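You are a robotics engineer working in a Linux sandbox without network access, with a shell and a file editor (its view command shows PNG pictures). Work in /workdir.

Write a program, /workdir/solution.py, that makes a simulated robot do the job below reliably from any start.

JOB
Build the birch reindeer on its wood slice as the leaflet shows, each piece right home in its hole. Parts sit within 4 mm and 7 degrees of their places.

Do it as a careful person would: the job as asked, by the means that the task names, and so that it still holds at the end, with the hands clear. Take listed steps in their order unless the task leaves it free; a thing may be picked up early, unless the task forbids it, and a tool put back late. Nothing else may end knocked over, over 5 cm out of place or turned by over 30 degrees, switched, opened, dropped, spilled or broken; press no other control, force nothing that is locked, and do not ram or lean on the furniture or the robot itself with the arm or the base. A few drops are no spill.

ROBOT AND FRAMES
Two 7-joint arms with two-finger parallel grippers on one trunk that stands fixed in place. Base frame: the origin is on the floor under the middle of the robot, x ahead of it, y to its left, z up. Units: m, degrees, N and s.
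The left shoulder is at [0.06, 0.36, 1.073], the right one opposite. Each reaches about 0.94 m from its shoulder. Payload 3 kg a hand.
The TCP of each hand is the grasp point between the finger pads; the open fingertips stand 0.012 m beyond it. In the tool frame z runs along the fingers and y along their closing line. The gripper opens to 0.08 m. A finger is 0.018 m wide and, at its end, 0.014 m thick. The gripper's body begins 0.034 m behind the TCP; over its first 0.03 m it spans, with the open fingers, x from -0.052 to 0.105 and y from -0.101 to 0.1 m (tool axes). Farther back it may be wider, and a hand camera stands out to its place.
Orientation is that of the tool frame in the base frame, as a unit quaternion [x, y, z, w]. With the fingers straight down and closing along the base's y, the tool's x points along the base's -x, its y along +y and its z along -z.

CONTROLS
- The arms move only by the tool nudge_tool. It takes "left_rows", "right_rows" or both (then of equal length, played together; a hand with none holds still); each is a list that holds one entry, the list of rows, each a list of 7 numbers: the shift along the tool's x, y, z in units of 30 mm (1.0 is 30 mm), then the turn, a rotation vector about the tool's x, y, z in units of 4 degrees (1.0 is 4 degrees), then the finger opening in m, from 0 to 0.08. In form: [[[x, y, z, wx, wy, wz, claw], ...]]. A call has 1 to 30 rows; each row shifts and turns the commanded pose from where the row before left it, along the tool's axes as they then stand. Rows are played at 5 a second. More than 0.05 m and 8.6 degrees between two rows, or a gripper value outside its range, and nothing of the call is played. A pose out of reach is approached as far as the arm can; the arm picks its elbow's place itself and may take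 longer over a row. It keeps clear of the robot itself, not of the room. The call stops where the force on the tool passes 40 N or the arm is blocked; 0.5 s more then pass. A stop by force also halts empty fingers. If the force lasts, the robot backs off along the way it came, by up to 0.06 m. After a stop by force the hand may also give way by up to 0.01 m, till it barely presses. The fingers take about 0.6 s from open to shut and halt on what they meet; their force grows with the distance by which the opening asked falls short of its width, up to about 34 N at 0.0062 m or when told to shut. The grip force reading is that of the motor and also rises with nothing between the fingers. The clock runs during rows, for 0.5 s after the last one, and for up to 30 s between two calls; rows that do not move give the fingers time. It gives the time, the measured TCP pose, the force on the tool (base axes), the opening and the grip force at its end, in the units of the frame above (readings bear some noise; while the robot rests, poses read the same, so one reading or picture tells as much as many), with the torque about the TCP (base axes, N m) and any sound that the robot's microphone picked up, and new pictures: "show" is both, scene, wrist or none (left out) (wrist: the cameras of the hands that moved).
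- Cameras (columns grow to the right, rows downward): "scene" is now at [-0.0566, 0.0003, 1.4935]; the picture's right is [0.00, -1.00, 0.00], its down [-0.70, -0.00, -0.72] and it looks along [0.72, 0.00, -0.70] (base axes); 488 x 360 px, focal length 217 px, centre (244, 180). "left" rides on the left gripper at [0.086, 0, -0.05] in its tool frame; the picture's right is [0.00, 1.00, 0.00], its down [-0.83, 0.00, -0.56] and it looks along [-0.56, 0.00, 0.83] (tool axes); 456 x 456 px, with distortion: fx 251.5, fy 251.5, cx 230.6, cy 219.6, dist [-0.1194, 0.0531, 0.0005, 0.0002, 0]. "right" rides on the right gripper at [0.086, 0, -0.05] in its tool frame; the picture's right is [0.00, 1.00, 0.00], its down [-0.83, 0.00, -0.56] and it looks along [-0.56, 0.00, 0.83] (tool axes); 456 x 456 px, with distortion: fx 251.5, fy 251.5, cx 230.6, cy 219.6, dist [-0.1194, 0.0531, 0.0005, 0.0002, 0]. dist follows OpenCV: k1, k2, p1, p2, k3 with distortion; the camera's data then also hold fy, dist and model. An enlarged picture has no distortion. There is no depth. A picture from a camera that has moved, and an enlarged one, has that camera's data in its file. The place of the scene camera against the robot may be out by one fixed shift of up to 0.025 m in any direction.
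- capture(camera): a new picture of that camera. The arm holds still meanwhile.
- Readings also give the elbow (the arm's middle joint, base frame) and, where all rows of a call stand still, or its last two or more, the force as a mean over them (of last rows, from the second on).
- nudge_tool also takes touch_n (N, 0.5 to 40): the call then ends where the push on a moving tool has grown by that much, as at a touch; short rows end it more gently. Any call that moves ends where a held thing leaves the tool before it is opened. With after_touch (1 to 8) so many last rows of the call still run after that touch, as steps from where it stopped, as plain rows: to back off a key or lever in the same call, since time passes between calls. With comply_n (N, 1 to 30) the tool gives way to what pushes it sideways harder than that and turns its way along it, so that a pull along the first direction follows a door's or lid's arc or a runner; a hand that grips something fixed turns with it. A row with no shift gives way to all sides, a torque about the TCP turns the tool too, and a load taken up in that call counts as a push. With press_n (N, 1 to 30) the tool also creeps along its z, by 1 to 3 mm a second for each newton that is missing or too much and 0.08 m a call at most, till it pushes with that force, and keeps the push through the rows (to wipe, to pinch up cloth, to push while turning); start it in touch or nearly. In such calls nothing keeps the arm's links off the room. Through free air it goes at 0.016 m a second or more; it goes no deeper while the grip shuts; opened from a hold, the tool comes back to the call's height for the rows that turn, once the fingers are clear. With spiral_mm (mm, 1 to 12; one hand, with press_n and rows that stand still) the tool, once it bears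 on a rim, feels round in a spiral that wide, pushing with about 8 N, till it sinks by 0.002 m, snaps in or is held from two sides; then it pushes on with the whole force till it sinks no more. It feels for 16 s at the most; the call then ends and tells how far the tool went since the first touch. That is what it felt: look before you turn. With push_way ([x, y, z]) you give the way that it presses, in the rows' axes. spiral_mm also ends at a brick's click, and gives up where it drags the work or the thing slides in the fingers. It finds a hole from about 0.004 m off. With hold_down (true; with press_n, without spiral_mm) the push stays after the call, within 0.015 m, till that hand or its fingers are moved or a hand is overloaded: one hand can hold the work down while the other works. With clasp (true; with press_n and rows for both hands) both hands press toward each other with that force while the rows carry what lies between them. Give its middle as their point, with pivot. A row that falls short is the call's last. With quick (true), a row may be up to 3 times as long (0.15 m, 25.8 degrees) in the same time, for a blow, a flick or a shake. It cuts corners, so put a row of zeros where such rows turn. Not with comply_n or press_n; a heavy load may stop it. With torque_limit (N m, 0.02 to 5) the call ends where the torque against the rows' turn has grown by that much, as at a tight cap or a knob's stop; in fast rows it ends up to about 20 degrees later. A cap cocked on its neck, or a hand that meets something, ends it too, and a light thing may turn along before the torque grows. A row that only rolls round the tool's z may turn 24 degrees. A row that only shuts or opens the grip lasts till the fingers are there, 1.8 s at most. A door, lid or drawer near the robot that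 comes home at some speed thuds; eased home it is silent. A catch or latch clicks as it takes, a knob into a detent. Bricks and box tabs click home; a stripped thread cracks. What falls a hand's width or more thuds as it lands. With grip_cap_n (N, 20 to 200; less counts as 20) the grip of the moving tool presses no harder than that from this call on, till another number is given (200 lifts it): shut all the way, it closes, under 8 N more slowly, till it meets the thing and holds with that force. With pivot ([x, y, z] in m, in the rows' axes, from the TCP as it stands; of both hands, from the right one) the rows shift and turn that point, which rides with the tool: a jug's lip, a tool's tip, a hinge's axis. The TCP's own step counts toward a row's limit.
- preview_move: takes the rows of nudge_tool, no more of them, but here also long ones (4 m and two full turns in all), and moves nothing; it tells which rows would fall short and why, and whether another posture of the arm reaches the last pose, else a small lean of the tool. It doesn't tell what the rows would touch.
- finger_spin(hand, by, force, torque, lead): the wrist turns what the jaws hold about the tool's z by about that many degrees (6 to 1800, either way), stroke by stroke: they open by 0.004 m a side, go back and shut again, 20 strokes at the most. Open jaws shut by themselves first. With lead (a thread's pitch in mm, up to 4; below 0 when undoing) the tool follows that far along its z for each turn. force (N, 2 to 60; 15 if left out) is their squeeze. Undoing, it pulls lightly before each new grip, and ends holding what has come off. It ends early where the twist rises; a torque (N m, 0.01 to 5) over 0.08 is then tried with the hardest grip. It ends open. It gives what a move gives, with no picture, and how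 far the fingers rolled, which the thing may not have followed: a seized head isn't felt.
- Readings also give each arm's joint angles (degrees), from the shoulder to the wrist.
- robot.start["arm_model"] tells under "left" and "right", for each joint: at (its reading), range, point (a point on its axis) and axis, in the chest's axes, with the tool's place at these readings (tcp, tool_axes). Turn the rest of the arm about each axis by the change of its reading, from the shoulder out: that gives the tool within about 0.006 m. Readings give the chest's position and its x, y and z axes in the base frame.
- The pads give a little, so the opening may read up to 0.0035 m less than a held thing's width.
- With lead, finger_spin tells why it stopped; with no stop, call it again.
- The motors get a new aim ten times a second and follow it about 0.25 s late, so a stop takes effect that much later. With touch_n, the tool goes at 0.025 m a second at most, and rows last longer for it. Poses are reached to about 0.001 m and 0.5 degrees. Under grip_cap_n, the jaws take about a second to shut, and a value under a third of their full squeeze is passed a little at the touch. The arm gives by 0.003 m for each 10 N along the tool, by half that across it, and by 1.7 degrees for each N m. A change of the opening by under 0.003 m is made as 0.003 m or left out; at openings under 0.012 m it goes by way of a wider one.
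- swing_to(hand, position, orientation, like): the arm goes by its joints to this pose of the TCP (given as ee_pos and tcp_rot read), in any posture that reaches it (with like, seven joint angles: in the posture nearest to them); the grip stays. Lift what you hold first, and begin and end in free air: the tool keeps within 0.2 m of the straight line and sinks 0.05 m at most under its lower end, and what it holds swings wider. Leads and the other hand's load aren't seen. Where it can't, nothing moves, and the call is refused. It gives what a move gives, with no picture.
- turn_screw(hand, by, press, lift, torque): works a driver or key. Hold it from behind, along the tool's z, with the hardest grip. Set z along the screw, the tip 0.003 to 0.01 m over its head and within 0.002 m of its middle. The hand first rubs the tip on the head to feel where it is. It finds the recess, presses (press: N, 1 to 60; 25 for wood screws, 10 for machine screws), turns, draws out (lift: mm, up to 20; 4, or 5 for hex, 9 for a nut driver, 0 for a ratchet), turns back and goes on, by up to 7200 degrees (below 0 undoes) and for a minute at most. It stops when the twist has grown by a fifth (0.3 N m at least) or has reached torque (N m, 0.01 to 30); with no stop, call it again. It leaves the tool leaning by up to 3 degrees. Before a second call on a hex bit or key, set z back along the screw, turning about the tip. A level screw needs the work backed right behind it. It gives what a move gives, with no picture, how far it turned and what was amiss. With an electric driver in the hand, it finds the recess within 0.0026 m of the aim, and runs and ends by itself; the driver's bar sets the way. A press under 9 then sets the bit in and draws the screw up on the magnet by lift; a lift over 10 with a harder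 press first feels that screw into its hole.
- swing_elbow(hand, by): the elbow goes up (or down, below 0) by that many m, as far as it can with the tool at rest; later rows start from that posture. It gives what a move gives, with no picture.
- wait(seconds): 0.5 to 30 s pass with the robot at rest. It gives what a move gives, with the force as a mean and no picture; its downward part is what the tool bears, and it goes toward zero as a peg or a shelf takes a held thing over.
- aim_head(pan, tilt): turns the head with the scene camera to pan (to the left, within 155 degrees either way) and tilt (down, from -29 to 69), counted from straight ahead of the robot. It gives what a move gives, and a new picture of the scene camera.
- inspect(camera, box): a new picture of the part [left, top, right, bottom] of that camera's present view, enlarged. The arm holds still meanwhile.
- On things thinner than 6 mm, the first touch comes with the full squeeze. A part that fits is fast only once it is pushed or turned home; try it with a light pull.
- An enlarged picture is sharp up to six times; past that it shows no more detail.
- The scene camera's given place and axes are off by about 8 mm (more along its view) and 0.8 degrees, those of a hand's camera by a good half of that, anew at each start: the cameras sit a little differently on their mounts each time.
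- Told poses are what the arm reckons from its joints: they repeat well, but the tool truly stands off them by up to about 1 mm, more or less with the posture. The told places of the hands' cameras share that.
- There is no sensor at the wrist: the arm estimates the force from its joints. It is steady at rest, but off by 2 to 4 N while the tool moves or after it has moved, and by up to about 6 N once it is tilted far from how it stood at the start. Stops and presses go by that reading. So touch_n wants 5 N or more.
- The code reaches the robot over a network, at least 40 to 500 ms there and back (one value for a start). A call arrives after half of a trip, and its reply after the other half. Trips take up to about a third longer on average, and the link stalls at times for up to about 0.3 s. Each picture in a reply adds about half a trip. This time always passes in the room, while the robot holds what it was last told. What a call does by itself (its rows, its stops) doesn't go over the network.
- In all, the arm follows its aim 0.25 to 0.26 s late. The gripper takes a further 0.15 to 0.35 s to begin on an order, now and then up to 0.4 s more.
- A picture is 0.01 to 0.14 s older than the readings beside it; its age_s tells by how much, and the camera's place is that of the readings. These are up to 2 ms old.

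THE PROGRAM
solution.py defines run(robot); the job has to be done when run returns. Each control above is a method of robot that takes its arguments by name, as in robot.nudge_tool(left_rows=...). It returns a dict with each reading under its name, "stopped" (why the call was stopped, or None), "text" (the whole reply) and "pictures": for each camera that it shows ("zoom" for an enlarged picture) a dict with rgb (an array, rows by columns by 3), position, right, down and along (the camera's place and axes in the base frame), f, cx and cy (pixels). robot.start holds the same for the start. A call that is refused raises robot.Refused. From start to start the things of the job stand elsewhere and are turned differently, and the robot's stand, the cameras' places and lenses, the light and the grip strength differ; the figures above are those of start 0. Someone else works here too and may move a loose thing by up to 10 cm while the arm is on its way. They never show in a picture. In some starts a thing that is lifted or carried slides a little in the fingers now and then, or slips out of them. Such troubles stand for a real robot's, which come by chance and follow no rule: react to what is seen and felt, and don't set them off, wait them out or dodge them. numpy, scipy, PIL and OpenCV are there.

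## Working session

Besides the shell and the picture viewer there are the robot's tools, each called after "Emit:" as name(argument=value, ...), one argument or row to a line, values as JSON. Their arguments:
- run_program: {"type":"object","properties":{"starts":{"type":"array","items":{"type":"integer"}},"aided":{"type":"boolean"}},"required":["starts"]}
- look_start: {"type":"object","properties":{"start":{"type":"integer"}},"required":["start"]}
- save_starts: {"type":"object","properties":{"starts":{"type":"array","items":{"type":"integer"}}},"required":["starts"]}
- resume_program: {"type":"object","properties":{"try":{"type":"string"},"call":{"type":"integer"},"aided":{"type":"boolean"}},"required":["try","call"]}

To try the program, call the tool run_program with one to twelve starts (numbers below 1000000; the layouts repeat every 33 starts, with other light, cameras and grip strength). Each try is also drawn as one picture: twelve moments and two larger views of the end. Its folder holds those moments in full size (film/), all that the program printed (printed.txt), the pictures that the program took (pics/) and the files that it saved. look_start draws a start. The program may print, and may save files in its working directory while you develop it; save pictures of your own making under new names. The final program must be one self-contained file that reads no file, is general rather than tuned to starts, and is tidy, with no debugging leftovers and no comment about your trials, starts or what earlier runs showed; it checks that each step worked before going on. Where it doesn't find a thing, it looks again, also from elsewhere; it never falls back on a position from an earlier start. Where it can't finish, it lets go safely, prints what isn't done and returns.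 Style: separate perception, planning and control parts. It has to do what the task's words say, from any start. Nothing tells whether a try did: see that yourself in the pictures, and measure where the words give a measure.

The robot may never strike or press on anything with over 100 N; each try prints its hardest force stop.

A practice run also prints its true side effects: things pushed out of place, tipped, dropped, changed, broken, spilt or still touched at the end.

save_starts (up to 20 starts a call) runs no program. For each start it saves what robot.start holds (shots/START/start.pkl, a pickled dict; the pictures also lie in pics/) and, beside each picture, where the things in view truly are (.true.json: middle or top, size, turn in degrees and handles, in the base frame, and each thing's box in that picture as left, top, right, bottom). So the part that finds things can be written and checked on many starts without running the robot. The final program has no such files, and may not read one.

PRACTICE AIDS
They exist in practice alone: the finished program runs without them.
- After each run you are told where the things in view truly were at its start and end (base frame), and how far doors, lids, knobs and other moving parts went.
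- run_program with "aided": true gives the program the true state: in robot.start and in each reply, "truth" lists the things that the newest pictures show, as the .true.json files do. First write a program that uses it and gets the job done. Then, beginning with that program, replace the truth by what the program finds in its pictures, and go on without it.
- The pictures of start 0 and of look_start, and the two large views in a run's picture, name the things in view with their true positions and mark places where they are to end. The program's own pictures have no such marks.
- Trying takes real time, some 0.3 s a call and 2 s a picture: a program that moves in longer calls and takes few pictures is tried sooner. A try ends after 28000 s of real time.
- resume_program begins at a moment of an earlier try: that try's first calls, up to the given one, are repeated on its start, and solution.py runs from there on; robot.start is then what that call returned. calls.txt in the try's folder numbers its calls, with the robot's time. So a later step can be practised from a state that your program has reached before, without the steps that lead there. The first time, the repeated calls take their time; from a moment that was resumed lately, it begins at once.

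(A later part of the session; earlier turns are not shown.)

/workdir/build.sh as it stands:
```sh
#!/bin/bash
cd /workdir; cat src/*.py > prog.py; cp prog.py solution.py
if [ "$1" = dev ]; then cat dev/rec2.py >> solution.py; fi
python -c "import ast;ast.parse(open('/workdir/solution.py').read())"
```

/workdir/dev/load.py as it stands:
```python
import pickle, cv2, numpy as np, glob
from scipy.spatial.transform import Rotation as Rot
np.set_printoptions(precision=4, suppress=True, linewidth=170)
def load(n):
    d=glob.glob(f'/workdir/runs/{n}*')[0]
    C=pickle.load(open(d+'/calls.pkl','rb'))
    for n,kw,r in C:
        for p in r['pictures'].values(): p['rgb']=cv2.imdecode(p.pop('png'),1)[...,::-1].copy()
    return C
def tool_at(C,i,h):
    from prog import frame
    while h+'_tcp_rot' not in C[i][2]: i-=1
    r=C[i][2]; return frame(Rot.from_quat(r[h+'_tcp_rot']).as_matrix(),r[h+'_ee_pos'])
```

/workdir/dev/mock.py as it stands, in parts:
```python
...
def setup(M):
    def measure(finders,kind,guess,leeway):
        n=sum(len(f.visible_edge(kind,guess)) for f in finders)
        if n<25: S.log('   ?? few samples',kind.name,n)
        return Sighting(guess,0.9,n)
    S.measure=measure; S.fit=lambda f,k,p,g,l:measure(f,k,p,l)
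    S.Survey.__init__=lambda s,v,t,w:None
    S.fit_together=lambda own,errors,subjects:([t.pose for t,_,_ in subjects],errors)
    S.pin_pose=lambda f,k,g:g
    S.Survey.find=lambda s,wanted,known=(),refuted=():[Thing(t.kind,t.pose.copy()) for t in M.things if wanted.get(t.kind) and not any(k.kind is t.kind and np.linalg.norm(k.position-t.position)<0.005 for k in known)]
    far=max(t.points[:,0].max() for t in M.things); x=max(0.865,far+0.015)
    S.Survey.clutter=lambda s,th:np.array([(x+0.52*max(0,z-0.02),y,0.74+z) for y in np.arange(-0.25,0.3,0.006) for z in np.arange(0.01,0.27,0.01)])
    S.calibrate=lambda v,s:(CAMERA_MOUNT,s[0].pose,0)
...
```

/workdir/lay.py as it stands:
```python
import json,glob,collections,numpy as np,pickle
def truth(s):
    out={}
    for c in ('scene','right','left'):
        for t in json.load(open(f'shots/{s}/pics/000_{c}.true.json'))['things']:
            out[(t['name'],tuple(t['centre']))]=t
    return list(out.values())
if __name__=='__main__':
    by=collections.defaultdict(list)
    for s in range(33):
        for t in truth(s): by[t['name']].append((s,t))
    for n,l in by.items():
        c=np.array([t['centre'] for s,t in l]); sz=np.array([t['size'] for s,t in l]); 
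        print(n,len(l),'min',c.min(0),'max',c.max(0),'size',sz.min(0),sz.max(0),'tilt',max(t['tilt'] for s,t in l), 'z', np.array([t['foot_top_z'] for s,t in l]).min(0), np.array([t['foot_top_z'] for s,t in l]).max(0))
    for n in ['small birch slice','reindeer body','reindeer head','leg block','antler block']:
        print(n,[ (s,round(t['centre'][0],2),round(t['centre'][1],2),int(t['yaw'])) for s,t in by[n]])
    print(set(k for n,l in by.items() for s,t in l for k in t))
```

```bash
cd /workdir && sed -i 's/S.pin_pose=lambda f,k,g:g/S.pin_pose=lambda f,k,g,*a:g/' dev/mock.py && ./build.sh dev && awk 'length>130{print FILENAME": "FNR": "length}' src/*.py; python -m pyflakes prog.py 2>&1 | head; df -h /workdir | tail -1; du -sh runs
```

```text
python3.13: No module named pyflakes
/dev/vda        252G  4.5G   77G   6% /
2.6G	runs
```

Emit:
run_program(
  starts=[198,199,200,201,202,203,204,205,206,207],
)

```text
start 198: the program ran to its end; ended at 1110 s after 644 calls; force stops 0; side effects: none; picture: runs/041_start198/film.png
truly, at the start (base frame, m): small birch slice middle [0.75, 0.066, 0.752], turned 105.0 degrees; reindeer body middle [0.6, -0.176, 0.761], turned 91.0 degrees; thick birch neck middle [0.576, 0.124, 0.77], turned 6.0 degrees; red collar ring middle [0.617, -0.064, 0.747], turned 64.0 degrees; reindeer head middle [0.79, -0.144, 0.757], turned -11.0 degrees; brown antler middle [0.687, -0.264, 0.781], turned -9.0 degrees; brown antler middle [0.694, -0.22, 0.781], turned -9.0 degrees; red nose middle [0.577, -0.003, 0.758], turned -84.0 degrees; white pompom tail middle [0.77, -0.218, 0.76], turned 170.0 degrees; antler block middle [0.681, -0.19, 0.75], turned -9.0 degrees; brass candle cup middle [0.597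, 0.675, 0.756], turned -90.0 degrees; brass candle cup middle [0.597, 0.605, 0.756], turned -90.0 degrees; brass candle cup middle [0.597, 0.535, 0.756], turned -90.0 degrees; boxwood pick middle [0.618, 0.46, 0.773], turned -90.0 degrees; silver ball pick middle [0.645, 0.812, 0.773], turned -90.0 degrees; tall red candle middle [0.62, 0.89, 0.801], turned -90.0 degrees
truly, at the end (base frame, m): small birch slice middle [0.75, 0.066, 0.752], turned 105.0 degrees; thin birch leg middle [0.749, 0.109, 0.792], turned -76.0 degrees; thin birch leg middle [0.772, 0.028, 0.792], turned -134.0 degrees; reindeer body middle [0.75, 0.066, 0.844], turned 105.0 degrees; thick birch neck middle [0.763, 0.022, 0.878], turned 0.0 degrees; red collar ring middle [0.762, 0.022, 0.873], turned -83.0 degrees; reindeer head middle [0.767, 0.005, 0.909], turned 104.0 degrees; brown antler middle [0.74, 0.004, 0.947], turned -166.0 degrees; brown antler middle [0.79, 0.017, 0.947], turned 14.0 degrees; red nose middle [0.776, -0.033, 0.898], turned 53.0 degrees; white pompom tail middle [0.736, 0.118, 0.868], turned -69.0 degrees; boxwood pick middle [0.618, 0.46, 0.773], turned -90.0 degrees; brass candle cup middle [0.597, 0.535, 0.756], turned -90.0 degrees; brass candle cup middle [0.597, 0.605, 0.756], turned -90.0 degrees; boxwood pick middle [0.696, 0.46, 0.773], turned -90.0 degrees; brass candle cup middle [0.597, 0.675, 0.756], turned -90.0 degrees
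[253] The leg is in.
[320] The leg is in.
[386] The leg is in.
[477] The leg is in.
[536] The body is in.
[596] The neck is in.
[681] The tail is in.
[754] The collar is in.
[817] The head is in.
[895] The antler is in.
[972] The antler is in.
[1072] The nose is in.
[1110] The reindeer is built, and every piece was seen in its place.
real 1362s cpu 173s calls 645 pics 117

start 199: the program ran to its end; ended at 1215 s after 722 calls; force stops 0; side effects: none; picture: runs/041_start199/film.png
truly, at the start (base frame, m): small birch slice middle [0.738, 0.02, 0.752], turned -90.0 degrees; thin birch leg middle [0.616, 0.262, 0.788], turned -91.0 degrees; thin birch leg middle [0.676, 0.261, 0.788], turned -91.0 degrees; thin birch leg middle [0.615, 0.207, 0.788], turned -91.0 degrees; thin birch leg middle [0.675, 0.206, 0.788], turned -91.0 degrees; reindeer body middle [0.599, -0.308, 0.761], turned -106.0 degrees; thick birch neck middle [0.554, 0.264, 0.77], turned -40.0 degrees; red collar ring middle [0.764, 0.163, 0.747], turned 22.0 degrees; reindeer head middle [0.589, -0.007, 0.757], turned 40.0 degrees; brown antler middle [0.703, -0.318, 0.781], turned -7.0 degrees; brown antler middle [0.709, -0.273, 0.781], turned -7.0 degrees; red nose middle [0.834, -0.174, 0.758], turned -99.0 degrees; white pompom tail middle [0.564, -0.196, 0.76], turned -51.0 degrees; boxwood pick middle [0.618, 0.36, 0.773], turned -90.0 degrees; boxwood pick middle [0.696, 0.36, 0.773], turned -90.0 degrees; leg block middle [0.645, 0.206, 0.75], turned -91.0 degrees
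truly, at the end (base frame, m): small birch slice middle [0.738, 0.02, 0.752], turned -90.0 degrees; thin birch leg middle [0.749, 0.062, 0.792], turned -92.0 degrees; thin birch leg middle [0.727, 0.062, 0.792], turned -61.0 degrees; thin birch leg middle [0.748, -0.022, 0.792], turned -105.0 degrees; thin birch leg middle [0.727, -0.021, 0.792], turned -46.0 degrees; reindeer body middle [0.737, 0.02, 0.844], turned 90.0 degrees; thick birch neck middle [0.737, -0.025, 0.878], turned -50.0 degrees; red collar ring middle [0.737, -0.024, 0.873], turned 113.0 degrees; reindeer head middle [0.738, -0.041, 0.909], turned 90.0 degrees; brown antler middle [0.713, -0.034, 0.947], turned 180.0 degrees; brown antler middle [0.764, -0.033, 0.947], turned 0.0 degrees; red nose middle [0.738, -0.078, 0.901], turned -178.0 degrees; white pompom tail middle [0.738, 0.075, 0.868], turned -21.0 degrees; brass candle cup middle [0.597, 0.505, 0.756], turned -90.0 degrees; brass candle cup middle [0.597, 0.435, 0.756], turned -90.0 degrees; brass candle cup middle [0.597, 0.575, 0.756], turned -90.0 degrees
[233] The leg is in.
[304] The leg is in.
[389] The leg is in.
[444] The leg is in.
[507] The body is in.
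[565] The neck is in.
[639] The tail is in.
[704] The collar is in.
[763] The head is in.
[826] The antler is in.
[894] The antler is in.
[916] Setback: the nose is not where it was.
[1177] The nose is in.
[1215] The reindeer is built, and every piece was seen in its place.
real 1557s cpu 267s calls 723 pics 140

start 200: the program ran to its end; ended at 1038 s after 624 calls; force stops 0; side effects: none; picture: runs/041_start200/film.png
truly, at the start (base frame, m): small birch slice middle [0.725, 0.08, 0.752], turned -90.0 degrees; thin birch leg middle [0.669, 0.431, 0.788], turned -81.0 degrees; thin birch leg middle [0.728, 0.44, 0.788], turned -81.0 degrees; thin birch leg middle [0.677, 0.377, 0.788], turned -81.0 degrees; thin birch leg middle [0.736, 0.386, 0.788], turned -81.0 degrees; reindeer body middle [0.581, -0.133, 0.761], turned 92.0 degrees; thick birch neck middle [0.74, 0.235, 0.77], turned 94.0 degrees; red collar ring middle [0.597, 0.127, 0.747], turned 61.0 degrees; reindeer head middle [0.639, 0.226, 0.757], turned -36.0 degrees; brown antler middle [0.728, -0.19, 0.781], turned -5.0 degrees; brown antler middle [0.731, -0.145, 0.781], turned -5.0 degrees; red nose middle [0.645, -0.166, 0.758], turned -175.0 degrees; white pompom tail middle [0.749, 0.188, 0.76], turned 8.0 degrees; antler block middle [0.716, -0.116, 0.75], turned -5.0 degrees; brass candle cup middle [0.597, 0.725, 0.756], turned -90.0 degrees; brass candle cup middle [0.597, 0.655, 0.756], turned -90.0 degrees
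truly, at the end (base frame, m): small birch slice middle [0.725, 0.08, 0.752], turned -90.0 degrees; thin birch leg middle [0.714, 0.038, 0.792], turned -68.0 degrees; thin birch leg middle [0.736, 0.038, 0.792], turned -116.0 degrees; reindeer body middle [0.725, 0.08, 0.844], turned 90.0 degrees; thick birch neck middle [0.725, 0.035, 0.878], turned 97.0 degrees; red collar ring middle [0.725, 0.036, 0.873], turned 22.0 degrees; reindeer head middle [0.724, 0.019, 0.91], turned 88.0 degrees; brown antler middle [0.699, 0.029, 0.947], turned 178.0 degrees; brown antler middle [0.75, 0.027, 0.947], turned -2.0 degrees; red nose middle [0.723, -0.018, 0.902], turned 169.0 degrees; white pompom tail middle [0.725, 0.134, 0.868], turned -7.0 degrees; boxwood pick middle [0.618, 0.51, 0.773], turned -90.0 degrees; brass candle cup middle [0.597, 0.585, 0.756], turned -90.0 degrees; boxwood pick middle [0.696, 0.51, 0.773], turned -90.0 degrees; brass candle cup middle [0.597, 0.655, 0.756], turned -90.0 degrees; greenery block middle [0.735, 0.51, 0.752], turned -90.0 degrees
[247] The leg is in.
[316] The leg is in.
[379] The leg is in.
[442] The leg is in.
[499] The body is in.
[554] The neck is in.
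[629] The tail is in.
[696] The collar is in.
[756] The head is in.
[836] The antler is in.
[913] The antler is in.
[992] The nose is in.
[1038] The reindeer is built, and every piece was seen in its place.
real 1327s cpu 188s calls 625 pics 116

start 201: the program ran to its end; ended at 1289 s after 657 calls; force stops 0; side effects: none; picture: runs/041_start201/film.png
truly, at the start (base frame, m): small birch slice middle [0.724, 0.123, 0.752], turned 175.0 degrees; thin birch leg middle [0.718, 0.448, 0.788], turned -110.0 degrees; thin birch leg middle [0.774, 0.428, 0.788], turned -110.0 degrees; thin birch leg middle [0.699, 0.397, 0.788], turned -110.0 degrees; thin birch leg middle [0.755, 0.376, 0.788], turned -110.0 degrees; reindeer body middle [0.592, -0.093, 0.761], turned 90.0 degrees; thick birch neck middle [0.761, 0.305, 0.77], turned 51.0 degrees; red collar ring middle [0.58, 0.215, 0.747], turned -157.0 degrees; reindeer head middle [0.579, 0.035, 0.757], turned -90.0 degrees; brown antler middle [0.728, -0.199, 0.781], turned 7.0 degrees; brown antler middle [0.722, -0.154, 0.781], turned 7.0 degrees; red nose middle [0.832, -0.038, 0.758], turned 24.0 degrees; white pompom tail middle [0.579, -0.22, 0.76], turned -166.0 degrees; antler block middle [0.701, -0.13, 0.75], turned 7.0 degrees; leg block middle [0.727, 0.386, 0.75], turned -110.0 degrees; boxwood pick middle [0.618, 0.51, 0.773], turned -90.0 degrees
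truly, at the end (base frame, m): small birch slice middle [0.724, 0.123, 0.752], turned 175.0 degrees; thin birch leg middle [0.767, 0.131, 0.792], turned 65.0 degrees; thin birch leg middle [0.765, 0.109, 0.792], turned 153.0 degrees; thin birch leg middle [0.682, 0.116, 0.792], turned 129.0 degrees; thin birch leg middle [0.683, 0.138, 0.792], turned -132.0 degrees; reindeer body middle [0.724, 0.124, 0.844], turned -5.0 degrees; thick birch neck middle [0.679, 0.128, 0.878], turned 41.0 degrees; red collar ring middle [0.68, 0.128, 0.873], turned -161.0 degrees; reindeer head middle [0.662, 0.131, 0.909], turned -4.0 degrees; brown antler middle [0.67, 0.157, 0.946], turned 85.0 degrees; brown antler middle [0.665, 0.106, 0.948], turned -95.0 degrees; red nose middle [0.625, 0.134, 0.899], turned -92.0 degrees; white pompom tail middle [0.778, 0.119, 0.868], turned -141.0 degrees; boxwood pick middle [0.618, 0.51, 0.773], turned -90.0 degrees; brass candle cup middle [0.597, 0.585, 0.756], turned -90.0 degrees; boxwood pick middle [0.696, 0.51, 0.773], turned -90.0 degrees
[281] The leg is in.
[357] The leg is in.
[430] The leg is in.
[506] The leg is in.
[579] The body is in.
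[652] The neck is in.
[735] The tail is in.
[811] The collar is in.
[882] The head is in.
[1049] The antler is in.
[1148] The antler is in.
[1243] The nose is in.
[1289] The reindeer is built, and every piece was seen in its place.
real 1581s cpu 207s calls 658 pics 124

start 202: the program ran to its end; ended at 1300 s after 698 calls; force stops 0; side effects: none; picture: runs/041_start202/film.png
truly, at the start (base frame, m): small birch slice middle [0.757, 0.118, 0.752], turned -90.0 degrees; thin birch leg middle [0.818, 0.491, 0.788], turned -103.0 degrees; thin birch leg middle [0.876, 0.478, 0.788], turned -103.0 degrees; thin birch leg middle [0.806, 0.437, 0.788], turned -103.0 degrees; thin birch leg middle [0.864, 0.424, 0.788], turned -103.0 degrees; reindeer body middle [0.621, -0.021, 0.761], turned -89.0 degrees; thick birch neck middle [0.669, 0.272, 0.77], turned 143.0 degrees; red collar ring middle [0.606, 0.317, 0.747], turned 20.0 degrees; reindeer head middle [0.825, 0.243, 0.757], turned 23.0 degrees; brown antler middle [0.792, -0.158, 0.781], turned -23.0 degrees; brown antler middle [0.81, -0.116, 0.781], turned -23.0 degrees; red nose middle [0.703, -0.064, 0.758], turned -159.0 degrees; white pompom tail middle [0.728, 0.302, 0.76], turned 83.0 degrees; antler block middle [0.804, -0.084, 0.75], turned -23.0 degrees
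truly, at the end (base frame, m): small birch slice middle [0.757, 0.118, 0.752], turned -90.0 degrees; thin birch leg middle [0.768, 0.16, 0.792], turned 150.0 degrees; thin birch leg middle [0.746, 0.16, 0.792], turned -150.0 degrees; thin birch leg middle [0.768, 0.076, 0.792], turned -177.0 degrees; thin birch leg middle [0.746, 0.076, 0.792], turned -120.0 degrees; reindeer body middle [0.758, 0.118, 0.844], turned 90.0 degrees; thick birch neck middle [0.758, 0.073, 0.878], turned 165.0 degrees; red collar ring middle [0.758, 0.073, 0.873], turned -34.0 degrees; reindeer head middle [0.758, 0.055, 0.909], turned 90.0 degrees; brown antler middle [0.733, 0.061, 0.947], turned 180.0 degrees; brown antler middle [0.784, 0.061, 0.947], turned 0.0 degrees; red nose middle [0.758, 0.018, 0.899], turned 165.0 degrees; white pompom tail middle [0.758, 0.172, 0.868], turned 98.0 degrees; boxwood pick middle [0.668, 0.56, 0.773], turned -90.0 degrees; brass candle cup middle [0.647, 0.635, 0.756], turned -90.0 degrees; boxwood pick middle [0.746, 0.56, 0.773], turned -90.0 degrees
[276] The leg is in.
[347] The leg is in.
[411] The leg is in.
[478] The leg is in.
[501] Setback: the body is not where it was.
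[656] The body is in.
[726] The neck is in.
[850] The tail is in.
[923] The collar is in.
[989] The head is in.
[1086] The antler is in.
[1166] The antler is in.
[1253] The nose is in.
[1300] The reindeer is built, and every piece was seen in its place.
real 1517s cpu 199s calls 699 pics 135

start 203: the program ran to its end; ended at 1302 s after 795 calls; force stops 0; side effects: none; picture: runs/041_start203/film.png
truly, at the start (base frame, m): small birch slice middle [0.775, 0.067, 0.752], turned 48.0 degrees; thin birch leg middle [0.671, 0.349, 0.788], turned -92.0 degrees; thin birch leg middle [0.731, 0.347, 0.788], turned -92.0 degrees; thin birch leg middle [0.669, 0.294, 0.788], turned -92.0 degrees; thin birch leg middle [0.729, 0.292, 0.788], turned -92.0 degrees; reindeer body middle [0.639, -0.149, 0.761], turned -109.0 degrees; thick birch neck middle [0.616, 0.264, 0.77], turned -156.0 degrees; red collar ring middle [0.622, 0.117, 0.747], turned -41.0 degrees; reindeer head middle [0.805, 0.269, 0.757], turned 89.0 degrees; brown antler middle [0.753, -0.227, 0.781], turned -4.0 degrees; brown antler middle [0.757, -0.182, 0.781], turned -4.0 degrees; red nose middle [0.867, -0.159, 0.758], turned -129.0 degrees; white pompom tail middle [0.634, 0.063, 0.76], turned 91.0 degrees; leg block middle [0.699, 0.293, 0.75], turned -92.0 degrees; antler block middle [0.741, -0.154, 0.75], turned -4.0 degrees; boxwood pick middle [0.668, 0.46, 0.773], turned -90.0 degrees
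truly, at the end (base frame, m): small birch slice middle [0.776, 0.067, 0.752], turned 48.0 degrees; thin birch leg middle [0.739, 0.044, 0.792], turned -88.0 degrees; thin birch leg middle [0.796, 0.106, 0.792], turned -153.0 degrees; thin birch leg middle [0.812, 0.091, 0.792], turned 63.0 degrees; thin birch leg middle [0.755, 0.029, 0.792], turned -72.0 degrees; reindeer body middle [0.775, 0.067, 0.844], turned 48.0 degrees; thick birch neck middle [0.745, 0.033, 0.878], turned 63.0 degrees; red collar ring middle [0.746, 0.034, 0.873], turned -142.0 degrees; reindeer head middle [0.733, 0.021, 0.909], turned 48.0 degrees; brown antler middle [0.718, 0.042, 0.947], turned 138.0 degrees; brown antler middle [0.756, 0.007, 0.947], turned -42.0 degrees; red nose middle [0.708, -0.007, 0.898], turned 179.0 degrees; white pompom tail middle [0.812, 0.107, 0.868], turned 93.0 degrees; boxwood pick middle [0.668, 0.46, 0.773], turned -90.0 degrees; brass candle cup middle [0.647, 0.535, 0.756], turned -90.0 degrees; brass candle cup middle [0.647, 0.605, 0.756], turned -90.0 degrees
[232] The leg is in.
[297] The leg is in.
[361] The leg is in.
[418] The leg is in.
[476] The body is in.
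[535] The neck is in.
[603] The tail is in.
[666] The collar is in.
[721] The head is in.
[793] The antler is in.
[862] The antler is in.
[967] The nose is in.
[1147] Setback: the nose does not stay right in its place.
[1302] The reindeer is built, and every piece was seen in its place.
real 1606s cpu 233s calls 796 pics 144

start 204: the program ran to its end; ended at 2531 s after 1244 calls; force stops 0; side effects: none; picture: runs/041_start204/film.png
truly, at the start (base frame, m): small birch slice middle [0.733, -0.031, 0.752], turned -89.0 degrees; thin birch leg middle [0.648, 0.323, 0.788], turned -79.0 degrees; thin birch leg middle [0.707, 0.334, 0.788], turned -79.0 degrees; thin birch leg middle [0.658, 0.269, 0.788], turned -79.0 degrees; thin birch leg middle [0.717, 0.28, 0.788], turned -79.0 degrees; reindeer body middle [0.631, -0.248, 0.761], turned -91.0 degrees; thick birch neck middle [0.695, 0.158, 0.77], turned 117.0 degrees; red collar ring middle [0.889, 0.266, 0.747], turned -4.0 degrees; reindeer head middle [0.839, 0.142, 0.757], turned 27.0 degrees; brown antler middle [0.764, -0.295, 0.781], turned -11.0 degrees; brown antler middle [0.772, -0.251, 0.781], turned -11.0 degrees; red nose middle [0.873, -0.139, 0.758], turned 12.0 degrees; white pompom tail middle [0.621, -0.082, 0.76], turned -13.0 degrees; tall red candle middle [0.67, 0.84, 0.801], turned -90.0 degrees; silver ball pick middle [0.695, 0.762, 0.773], turned -90.0 degrees; antler block middle [0.76, -0.221, 0.75], turned -11.0 degrees
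truly, at the end (base frame, m): small birch slice middle [0.732, -0.031, 0.752], turned -88.0 degrees; thin birch leg middle [0.745, -0.073, 0.792], turned -133.0 degrees; thin birch leg middle [0.723, -0.074, 0.792], turned 55.0 degrees; reindeer body middle [0.732, -0.032, 0.844], turned -88.0 degrees; red collar ring middle [0.731, 0.012, 0.873], turned 24.0 degrees; reindeer head middle [0.759, 0.338, 0.757], turned 79.0 degrees; brown antler middle [0.764, -0.295, 0.781], turned -11.0 degrees; brown antler middle [0.772, -0.251, 0.781], turned -11.0 degrees; red nose middle [0.873, -0.139, 0.758], turned 12.0 degrees; boxwood pick middle [0.668, 0.41, 0.773], turned -90.0 degrees; brass candle cup middle [0.647, 0.485, 0.756], turned -90.0 degrees; brass candle cup middle [0.647, 0.555, 0.756], turned -90.0 degrees; brass candle cup middle [0.647, 0.625, 0.756], turned -90.0 degrees; boxwood pick middle [0.746, 0.41, 0.773], turned -90.0 degrees; silver ball pick middle [0.695, 0.762, 0.773], turned -90.0 degrees; large birch slice middle [0.8, 0.59, 0.769], turned -90.0 degrees
[255] The leg is in.
[320] The leg is in.
[391] The leg is in.
[483] The leg is in.
[540] The body is in.
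[602] The neck is in.
[681] The tail is in.
[753] The collar is in.
[786] Setback: the left hand was stopped: stopped in row 8 (left hand): the held thing left the tool; the commanded pose is now the measured one.
[788] Setback: the head is no longer in the left hand.
[909] Setback: the head is not where it was.
[1284] Setback: the head does not go into its hole.
[1429] Setback: the head is not where it was.
[1553] Setback: the head is not where it was.
[1672] Setback: the head is not where it was.
[2000] Setback: the head does not go into its hole.
[2144] Setback: the head is not where it was.
[2271] Setback: the head is not where it was.
[2392] Setback: the head is not where it was.
[2523] Setback: the head is not where it was.
[2530] Not done: head, antler, antler, nose
real 3014s cpu 787s calls 1245 pics 249

start 205: the program ran to its end; ended at 1345 s after 663 calls; force stops 0; side effects: none; picture: runs/041_start205/film.png
truly, at the start (base frame, m): small birch slice middle [0.788, 0.04, 0.752], turned 81.0 degrees; thin birch leg middle [0.679, 0.378, 0.788], turned -95.0 degrees; thin birch leg middle [0.739, 0.372, 0.788], turned -95.0 degrees; thin birch leg middle [0.674, 0.323, 0.788], turned -95.0 degrees; thin birch leg middle [0.734, 0.317, 0.788], turned -95.0 degrees; reindeer body middle [0.657, -0.17, 0.761], turned -81.0 degrees; thick birch neck middle [0.879, 0.16, 0.77], turned 180.0 degrees; red collar ring middle [0.665, 0.104, 0.747], turned -105.0 degrees; reindeer head middle [0.64, 0.033, 0.757], turned -22.0 degrees; brown antler middle [0.758, -0.242, 0.781], turned 0.0 degrees; brown antler middle [0.758, -0.197, 0.781], turned 0.0 degrees; red nose middle [0.898, -0.242, 0.758], turned -56.0 degrees; white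 pompom tail middle [0.685, -0.273, 0.76], turned -66.0 degrees; leg block middle [0.704, 0.32, 0.75], turned -95.0 degrees; antler block middle [0.74, -0.17, 0.75], turned 0.0 degrees; boxwood pick middle [0.668, 0.46, 0.773], turned -90.0 degrees
truly, at the end (base frame, m): small birch slice middle [0.788, 0.04, 0.752], turned 81.0 degrees; thin birch leg middle [0.784, 0.083, 0.792], turned -42.0 degrees; thin birch leg middle [0.806, 0.079, 0.792], turned 134.0 degrees; thin birch leg middle [0.792, -0.004, 0.792], turned -150.0 degrees; thin birch leg middle [0.77, 0.0, 0.792], turned 104.0 degrees; reindeer body middle [0.788, 0.039, 0.844], turned 80.0 degrees; thick birch neck middle [0.78, -0.005, 0.878], turned -9.0 degrees; red collar ring middle [0.781, -0.004, 0.873], turned -115.0 degrees; reindeer head middle [0.777, -0.021, 0.91], turned 80.0 degrees; brown antler middle [0.805, -0.015, 0.947], turned -10.0 degrees; brown antler middle [0.754, -0.007, 0.947], turned 170.0 degrees; red nose middle [0.77, -0.058, 0.903], turned 165.0 degrees; white pompom tail middle [0.797, 0.092, 0.868], turned -106.0 degrees; boxwood pick middle [0.668, 0.46, 0.773], turned -90.0 degrees; brass candle cup middle [0.647, 0.535, 0.756], turned -90.0 degrees; brass candle cup middle [0.647, 0.605, 0.756], turned -90.0 degrees
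[388] The leg is in.
[464] The leg is in.
[537] The leg is in.
[606] The leg is in.
[704] The body is in.
[777] The neck is in.
[866] The tail is in.
[944] The collar is in.
[1016] The head is in.
[1103] The antler is in.
[1200] The antler is in.
[1307] The nose is in.
[1344] The reindeer is built, and every piece was seen in its place.
real 1587s cpu 248s calls 664 pics 122

start 206: the program ran to its end; ended at 1455 s after 693 calls; force stops 0; side effects: none; picture: runs/041_start206/film.png
truly, at the start (base frame, m): small birch slice middle [0.762, -0.025, 0.752], turned 83.0 degrees; thin birch leg middle [0.642, 0.303, 0.788], turned -68.0 degrees; thin birch leg middle [0.697, 0.325, 0.788], turned -68.0 degrees; thin birch leg middle [0.662, 0.252, 0.788], turned -68.0 degrees; thin birch leg middle [0.718, 0.274, 0.788], turned -68.0 degrees; reindeer body middle [0.592, -0.195, 0.761], turned 117.0 degrees; thick birch neck middle [0.738, 0.089, 0.77], turned 7.0 degrees; red collar ring middle [0.788, 0.107, 0.747], turned -41.0 degrees; reindeer head middle [0.597, 0.086, 0.757], turned 83.0 degrees; brown antler middle [0.731, -0.315, 0.781], turned -3.0 degrees; brown antler middle [0.733, -0.27, 0.781], turned -3.0 degrees; red nose middle [0.691, 0.095, 0.758], turned -137.0 degrees; white pompom tail middle [0.795, -0.162, 0.76], turned -58.0 degrees; leg block middle [0.69, 0.263, 0.75], turned -68.0 degrees; boxwood pick middle [0.618, 0.41, 0.773], turned -90.0 degrees; boxwood pick middle [0.696, 0.41, 0.773], turned -90.0 degrees
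truly, at the end (base frame, m): small birch slice middle [0.762, -0.025, 0.752], turned 82.0 degrees; thin birch leg middle [0.767, -0.068, 0.792], turned 133.0 degrees; thin birch leg middle [0.745, -0.065, 0.792], turned 135.0 degrees; thin birch leg middle [0.778, 0.016, 0.792], turned 132.0 degrees; thin birch leg middle [0.756, 0.019, 0.792], turned 120.0 degrees; reindeer body middle [0.761, -0.025, 0.844], turned -98.0 degrees; thick birch neck middle [0.768, 0.02, 0.878], turned 126.0 degrees; red collar ring middle [0.767, 0.019, 0.873], turned 3.0 degrees; reindeer head middle [0.77, 0.037, 0.909], turned -98.0 degrees; brown antler middle [0.795, 0.027, 0.947], turned -9.0 degrees; brown antler middle [0.744, 0.034, 0.947], turned 172.0 degrees; red nose middle [0.776, 0.073, 0.899], turned 4.0 degrees; white pompom tail middle [0.754, -0.078, 0.868], turned -110.0 degrees; boxwood pick middle [0.618, 0.41, 0.773], turned -90.0 degrees; brass candle cup middle [0.597, 0.485, 0.756], turned -90.0 degrees; brass candle cup middle [0.597, 0.555, 0.756], turned -90.0 degrees
[302] The leg is in.
[390] The leg is in.
[470] The leg is in.
[549] The leg is in.
[632] The body is in.
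[710] The neck is in.
[752] Setback: the tail is no longer in the right hand.
[957] The tail is in.
[1040] The collar is in.
[1114] The head is in.
[1211] The antler is in.
[1310] The antler is in.
[1412] The nose is in.
[1455] The reindeer is built, and every piece was seen in its place.
real 1660s cpu 213s calls 694 pics 130

start 207: the program ran to its end; ended at 1008 s after 622 calls; force stops 0; side effects: none; picture: runs/041_start207/film.png
truly, at the start (base frame, m): small birch slice middle [0.835, 0.167, 0.752], turned 176.0 degrees; thin birch leg middle [0.708, 0.472, 0.788], turned -124.0 degrees; thin birch leg middle [0.758, 0.439, 0.788], turned -124.0 degrees; thin birch leg middle [0.678, 0.426, 0.788], turned -124.0 degrees; thin birch leg middle [0.728, 0.393, 0.788], turned -124.0 degrees; reindeer body middle [0.656, -0.092, 0.761], turned -97.0 degrees; thick birch neck middle [0.625, 0.148, 0.77], turned 47.0 degrees; red collar ring middle [0.664, 0.233, 0.747], turned -148.0 degrees; reindeer head middle [0.689, 0.1, 0.757], turned -109.0 degrees; brown antler middle [0.753, -0.164, 0.781], turned -10.0 degrees; brown antler middle [0.761, -0.12, 0.781], turned -10.0 degrees; red nose middle [0.815, 0.049, 0.758], turned -136.0 degrees; white pompom tail middle [0.652, 0.287, 0.76], turned 173.0 degrees; antler block middle [0.749, -0.09, 0.75], turned -10.0 degrees; leg block middle [0.703, 0.41, 0.75], turned -124.0 degrees; boxwood pick middle [0.668, 0.56, 0.773], turned -90.0 degrees
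truly, at the end (base frame, m): small birch slice middle [0.835, 0.168, 0.752], turned 176.0 degrees; thin birch leg middle [0.878, 0.176, 0.792], turned 131.0 degrees; thin birch leg middle [0.792, 0.159, 0.792], turned 169.0 degrees; thin birch leg middle [0.876, 0.154, 0.792], turned 101.0 degrees; thin birch leg middle [0.794, 0.181, 0.792], turned -139.0 degrees; reindeer body middle [0.835, 0.168, 0.844], turned -4.0 degrees; thick birch neck middle [0.79, 0.171, 0.878], turned 56.0 degrees; red collar ring middle [0.791, 0.171, 0.873], turned -77.0 degrees; reindeer head middle [0.774, 0.172, 0.91], turned -4.0 degrees; brown antler middle [0.786, 0.197, 0.947], turned 86.0 degrees; brown antler middle [0.783, 0.146, 0.947], turned -94.0 degrees; red nose middle [0.737, 0.175, 0.903], turned 114.0 degrees; white pompom tail middle [0.889, 0.164, 0.868], turned 4.0 degrees; boxwood pick middle [0.668, 0.56, 0.773], turned -90.0 degrees; brass candle cup middle [0.647, 0.635, 0.756], turned -90.0 degrees; boxwood pick middle [0.746, 0.56, 0.773], turned -90.0 degrees
[266] The leg is in.
[329] The leg is in.
[391] The leg is in.
[457] The leg is in.
[514] The body is in.
[569] The neck is in.
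[634] The tail is in.
[700] The collar is in.
[760] The head is in.
[828] The antler is in.
[895] The antler is in.
[974] The nose is in.
[1008] The reindeer is built, and every piece was seen in its place.
real 1243s cpu 153s calls 623 pics 118
```

```bash
cd /workdir; awk '$1>750 && $1<1440' runs/041_start204/log.txt | grep -v "home_in\|glide at" | cut -c1-210 | head -90
```

```text
 752.6 measure #82 collar SEATED x2 sup 0.81 n157 d [ 0.  -0.8  0.1] [ 1.7 -0.7 -0. ] 
 752.6 check collar proud 0.1 twist -0.0 
 752.6 >> The collar is in.
 752.6 -- S17 call 427 add head
 752.6 plan_fetch head left 0.5 tilt 20 grip [0. 0. 5.]  
 772.7 measure #83 head STANDING x2 sup 0.79 n474 d [-1.9 -0.9  1.3] [-0.5 -0.   1.4] 
 772.7 measure #84 head STANDING x2 sup 0.45 n435 d [-1.8 -0.9  1.2] [-0.1  0.1  1.4] 
 781.7 take width 38.3 
 783.4 -- S18 call 445 put_in head
 783.4 plan_peek [  0.55 -24.92  14.13] tilt 20 
 786.3    !! 446 ['heard: thud', 'stopped in row 8 (left hand): the held thing left the tool; the commanded pose is now the measured one']
 786.3 >> Setback: the left hand was stopped: stopped in row 8 (left hand): the held thing left the tool; the commanded pose is now the measured one.
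 786.3 -- S19 call 446 take_stock
 787.9 >> Setback: the head is no longer in the left hand.
 787.9 -- S20 call 447 take_stock
 853.0 find slice[732 -31 763]78 
 853.0 plan_review [array([-0.25, -0.08,  0.21]), array([-0.11,  0.19,  0.26])] (2.9s)
 864.3 measure #85 slice GUIDE x1 sup 0.73 n299 d [-0.4 -0.6 -0.1] [ 0.1  0.1 -0.3] 
 870.9 measure #86 slice GUIDE x1 sup 0.83 n264 d [-0.   0.7  0.1] [-0.1  0.5  0.4] 
 870.9 measure #87 head WOBBLE x2 sup 0.14 n393 d [-0.5 -1.7  0.8] [ 2.4 -0.6  1.5] 
 870.9 measure #88 head WOBBLE x2 sup 0.21 n389 d [-1.4 -5.5  1.6] [-4.5 -2.9  9.1] 
 870.9 measure #89 head WOBBLE x2 sup 0.25 n390 d [-5.  -4.6 -1. ] [-3.2 -1.8 -0.9] 
 870.9 measure #90 head WOBBLE x2 sup 0.20 n368 d [-4.2 -3.5 -0.4] [2.7 2.8 5.3] 
 870.9 measure #91 leg SEATED x2 sup 0.89 n79 d [-0.4 -0.1  0. ] [-0.2  0.1  0. ] 
 870.9 check leg proud 0.6 twist -0.0 
 870.9 measure #92 leg SEATED x2 sup 0.75 n33 d [ 0.7  0.2 -0. ] [-0.1 -0.   0. ] 
 870.9 check leg proud 0.3 twist -0.0 
 870.9 measure #93 leg SEATED x2 sup 0.64 n79 d [0.1 0.1 0. ] [ 0.3 -1.   0. ] 
 870.9 check leg proud 0.1 twist 0.0 
 870.9 measure #94 leg SEATED x2 sup 0.74 n17 d [ 0.1  0.  -0. ] [-0.   0.5  0. ] 
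 870.9 check leg proud 0.0 twist 0.0 
 870.9 measure #95 body SEATED x2 sup 0.86 n225 d [-0. -0.  0.] [-0.3  0.  -0. ] 
 870.9 check body proud 0.2 twist -0.0 
 870.9 measure #96 neck SEATED x2 sup 0.68 n149 d [0.4 0.5 0.2] [ 0.7 -0.6  0. ] 
 870.9 check neck proud 0.4 twist 0.0 
 870.9 measure #97 tail SEATED x2 sup 0.84 n96 d [ 0.3 -0.2  0.3] [ 0. -0.  0.] 
 870.9 check tail proud 0.5 twist 0.0 
 870.9 measure #98 collar SEATED x2 sup 0.80 n147 d [ 0.1  0.2 -0.3] [-0.3  0.2 -0. ] 
 870.9 check collar proud -0.2 twist 0.0 
 870.9 find nose[ 874 -139  766]0 antler block[ 760 -221  759]169 leg block[687 275 759]100 antler[ 747 -292  760]-12 antler[ 756 -248  760]-10 head[759 338 753]79 (5.5s)
 870.9 -- S21 call 495 add head
 870.9 plan_rescue head NONE (2.8s)
 870.9 plan_fetch head NONE (26.0s)
 908.9 measure #99 head STANDING x2 sup 0.30 n408 d [-0.8  1.1  4. ] [ 0.1 -0.1 -0.4] 
 908.9 measure #100 head STANDING x2 sup 0.28 n430 d [-0.1  0.8  0.7] [-0.9 -0.8 -0.8] 
 908.9 measure #101 head FALLEN x2 sup 0.40 n409 d [-0.2  0.8  6. ] [-0.8 -4.4 -0.4] 
 908.9 measure #102 head FALLEN x2 sup 0.44 n431 d [-0.4  0.7  5.7] [ 1.6  5.5 -0.4] 
 908.9 >> Setback: the head is not where it was.
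 908.9 -- S22 call 501 take_stock
 968.7 find slice[732 -32 763]78 
 968.7 plan_review [array([-0.25,  0.08,  0.21]), array([-0.05, -0.25,  0.21])] (3.4s)
 981.9 measure #103 slice GUIDE x1 sup 0.88 n287 d [1.3 0.2 0.5] [-0.1  0.1  0.4] 
 989.6 measure #104 slice GUIDE x1 sup 0.82 n262 d [-0.3  1.2 -0.1] [0.5 0.1 0.1] 
 989.6 measure #105 head WOBBLE x2 sup 0.27 n165 d [2.  0.3 0.7] [ 1.   1.  -3.9] 
 989.6 measure #106 leg SEATED x2 sup 0.91 n65 d [-0.1 -0.  -0. ] [-0.3 -0.3 -0. ] 
 989.6 check leg proud 0.6 twist 0.0 
 989.6 measure #107 leg SEATED x2 sup 0.80 n16 d [-0.1  0.  -0. ] [-0.  -0.3 -0. ] 
 989.6 check leg proud 0.0 twist 0.0 
 989.6 measure #108 leg SEATED x2 sup 0.85 n82 d [ 0.2  0.3 -0. ] [-0.4  0.5  0. ] 
 989.6 check leg proud 0.0 twist 0.0 
 989.6 measure #109 leg SEATED x2 sup 0.84 n49 d [-0.1 -0.  -0. ] [ 0.1 -0.4 -0. ] 
 989.6 check leg proud 0.4 twist 0.0 
 989.6 measure #110 body SEATED x2 sup 0.86 n216 d [0.1 0.  0.1] [ 0.1 -0.2  0.1] 
 989.6 check body proud 0.4 twist 0.1 
 989.6 measure #111 neck SEATED x2 sup 0.71 n150 d [-0.4 -0.3 -0.1] [-0.7  0.2 -0. ] 
 989.6 check neck proud -0.1 twist -0.0 
 989.6 measure #112 tail SEATED x2 sup 0.80 n96 d [-0.3 -0.   0.2] [-0.  0.  0.] 
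 989.6 check tail proud 0.8 twist -0.0 
 989.6 measure #113 collar SEATED x2 sup 0.81 n158 d [-0.2  0.1  0.5] [-0.  -0.1  0. ] 
 989.6 check collar proud -0.1 twist -0.0 
 989.6 find nose[ 874 -139  766]0 antler block[ 760 -222  759]169 leg block[687 275 759]101 antler[ 746 -293  760]-10 antler[ 756 -248  760]-11 head[758 337 753]-104 (5.9s)
 989.6 -- S23 call 546 add head
 989.6 plan_fetch head left 5.1 tilt 30 grip [-16.   0.   5.]  
1034.7 measure #114 head STANDING x2 sup 0.35 n366 d [-0.7  2.2 -0.6] [0.  0.4 2.5] 
1034.7 measure #115 head STANDING x2 sup 0.35 n365 d [-0.5  2.1 -0.7] [0.  0.2 2.9] 
1034.7 measure #116 head FALLEN x2 sup 0.48 n366 d [0.1 1.7 5.9] [0.6 3.4 3.1] 
1034.7 measure #117 head FALLEN x2 sup 0.49 n365 d [0.2 1.7 5.9] [1.2 5.8 3.1] 
1034.7 plan_fetch head left 3.5 tilt 21 grip [24.  0.  5.]  
1047.4 measure #118 head FALLEN x2 sup 0.40 n460 d [0.2 0.4 0.5] [-1.7 -9.8 -0. ] 
1047.4 measure #119 head FALLEN x2 sup 0.43 n425 d [0.2 0.4 0.5] [ 0.2 -0.7 -0.1] 
1047.4 plan_fetch head left 3.6 tilt 23 grip [-8.    1.66  7.83]  
1062.6 measure #120 head FALLEN x2 sup 0.51 n476 d [-0.5 -1.  -0.1] [-0.4 -1.2 -0.2] 
1062.6 measure #121 head FALLEN x2 sup 0.46 n436 d [-0.5 -1.  -0. ] [-0.4 -1.  -0.2] 
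1071.3 take width 38.4 
1073.2 -- S24 call 577 put_in head
1073.2 plan_peek [  0.59 -24.35  30.07] tilt 19 
1091.4 side_views eye-tip [array([ 129., -156.,  178.])] 
1091.4 measure #122 body GUIDE x1 sup 0.73 n173 d [-0.8  0.5 -0. ] [-0.1  0.3  0.1] 
1091.4 measure #123 body ? x1 sup 0.80 n112 d [ 1.6 -1.1 -0.1] [-0.  -0.3  0. ] 
1091.4 measure #124 head LOAD x2 sup 0.40 n333 d [0.2 0.3 0.4] [-0.2  0.2  0.3] 
```

View /workdir/runs/041_start204/film.png

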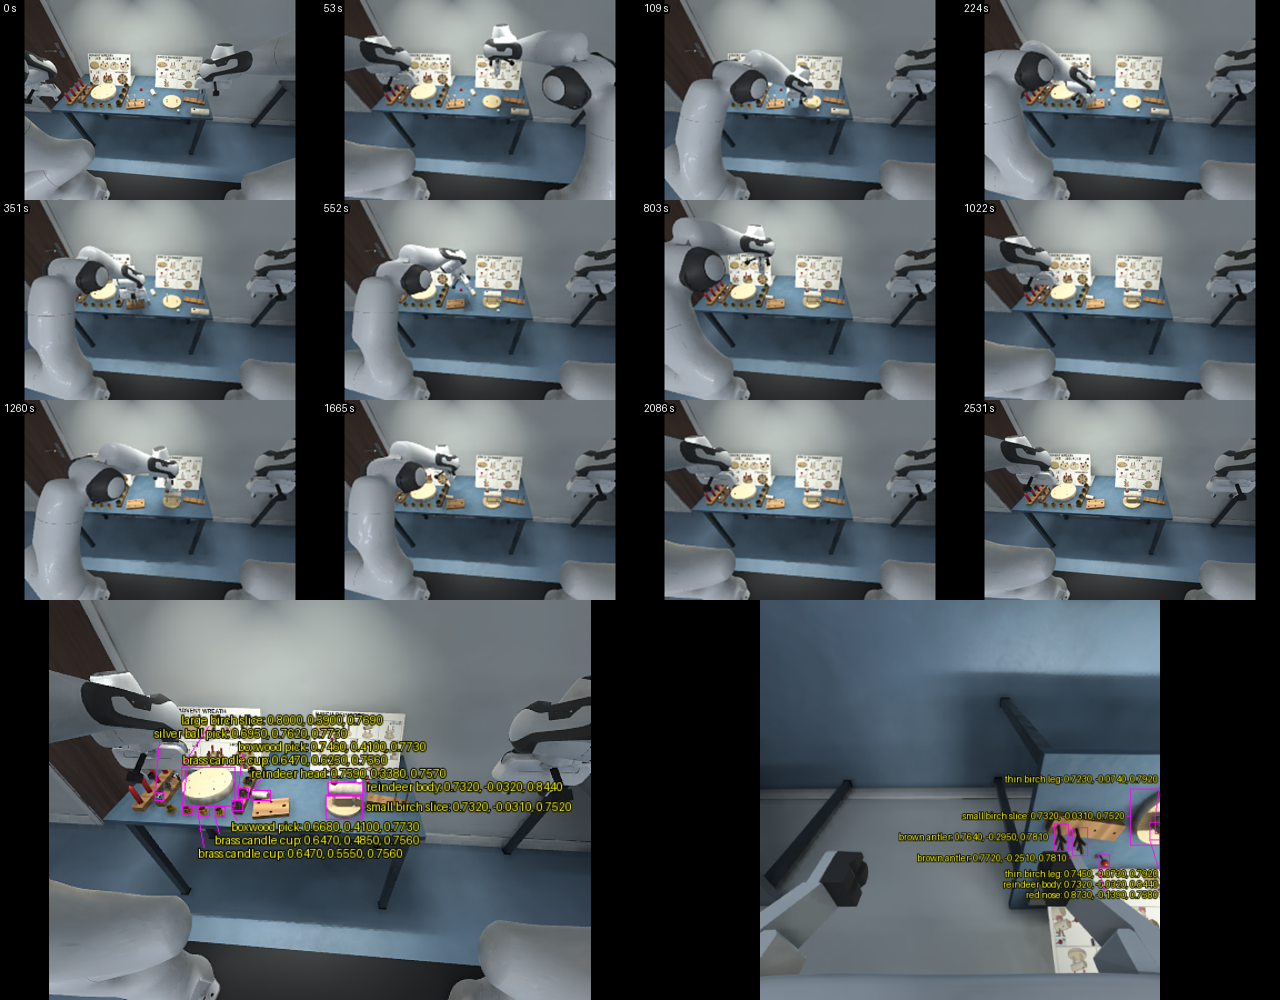

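```bash
cd /workdir && export OMP_NUM_THREADS=1; cat dev/vmeas.py | head -20; cat dev/refit.py; python dev/vmeas.py 041_start204 400 101 116 120 124
```

```text
"""vmeas.py run size idx...: pictures of measurements with the fitted edges."""
import sys,glob; sys.path.insert(0,'dev'); sys.path.insert(0,'.')
from load import *
def tiles(run,size,ids,dots=True):
    C=load(run); M,_=pickle.load(open(glob.glob(f'runs/{run}*')[0]+'/meas.pkl','rb')); out=[]
    for i in ids:
        for v in M[i]['views']:
            im=C[v['pic']][2]['pictures']['zoom']['rgb'][...,::-1]; k=size/len(im); im=cv2.resize(im,(size,size),interpolation=cv2.INTER_CUBIC)
            if dots:
                for p in (v['dots']+.5)*k-.5: cv2.circle(im,tuple(int(c*4) for c in p),4,(0,255,0),-1,cv2.LINE_AA,2)
            cv2.putText(im,f"#{i} {M[i]['name']} {M[i]['support']:.2f} p{v['pic']}",(3,14),0,0.45,(0,255,255),1,cv2.LINE_AA); out.append(im)
    return out
def save(T,cols):
    T=T+[T[0]*0]*(-len(T)%cols); cv2.imwrite('/tmp/w.png',np.vstack([np.hstack(T[i:i+cols]) for i in range(0,len(T),cols)]))
if __name__=='__main__':
    size=int(sys.argv[2]); T=tiles(sys.argv[1],size,map(int,sys.argv[3:])); save(T,min(len(T),1600//size))
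import sys,glob; sys.path.insert(0,'dev'); sys.path.insert(0,'.')
from load import *
from prog import *
np.set_printoptions(precision=2,suppress=True,linewidth=200)
class Run:
    def __init__(s,run):
        s.C=load(run); s.M,s.W=pickle.load(open(glob.glob(f'runs/{run}*')[0]+'/meas.pkl','rb'))
    def view(s,v,hands=True):
        n,kw,r=s.C[v['pic']]; p=r['pictures']['zoom']; sol=[]
        for h in ('left','right'):
            i=v['pic']
            while h+'_width' not in s.C[i][2]: i-=1
            sol+=[b.at(tool_at(s.C,i,h)) for b in finger_solids(s.C[i][2][h+'_width'])+PALM]
        return View(p['rgb'].astype('f4'),p['f'],np.array([p['cx'],p['cy']])-.5,v['tool'],v['mount'],sol if hands else [])
    def views(s,i): return [s.view(v) for v in s.M[i]['views']]
    def finders(s,i):
        out=[]
        for v in s.M[i]['views']:
            f=EdgeFinder(s.view(v),[]); f.blockers=[Solid(*b) for b in v['blockers'] or []]; out.append(f)
        return out
def rel(a,b): d=difference(a,b); return np.r_[d[:3]*1e3,np.degrees(d[3:])]
```

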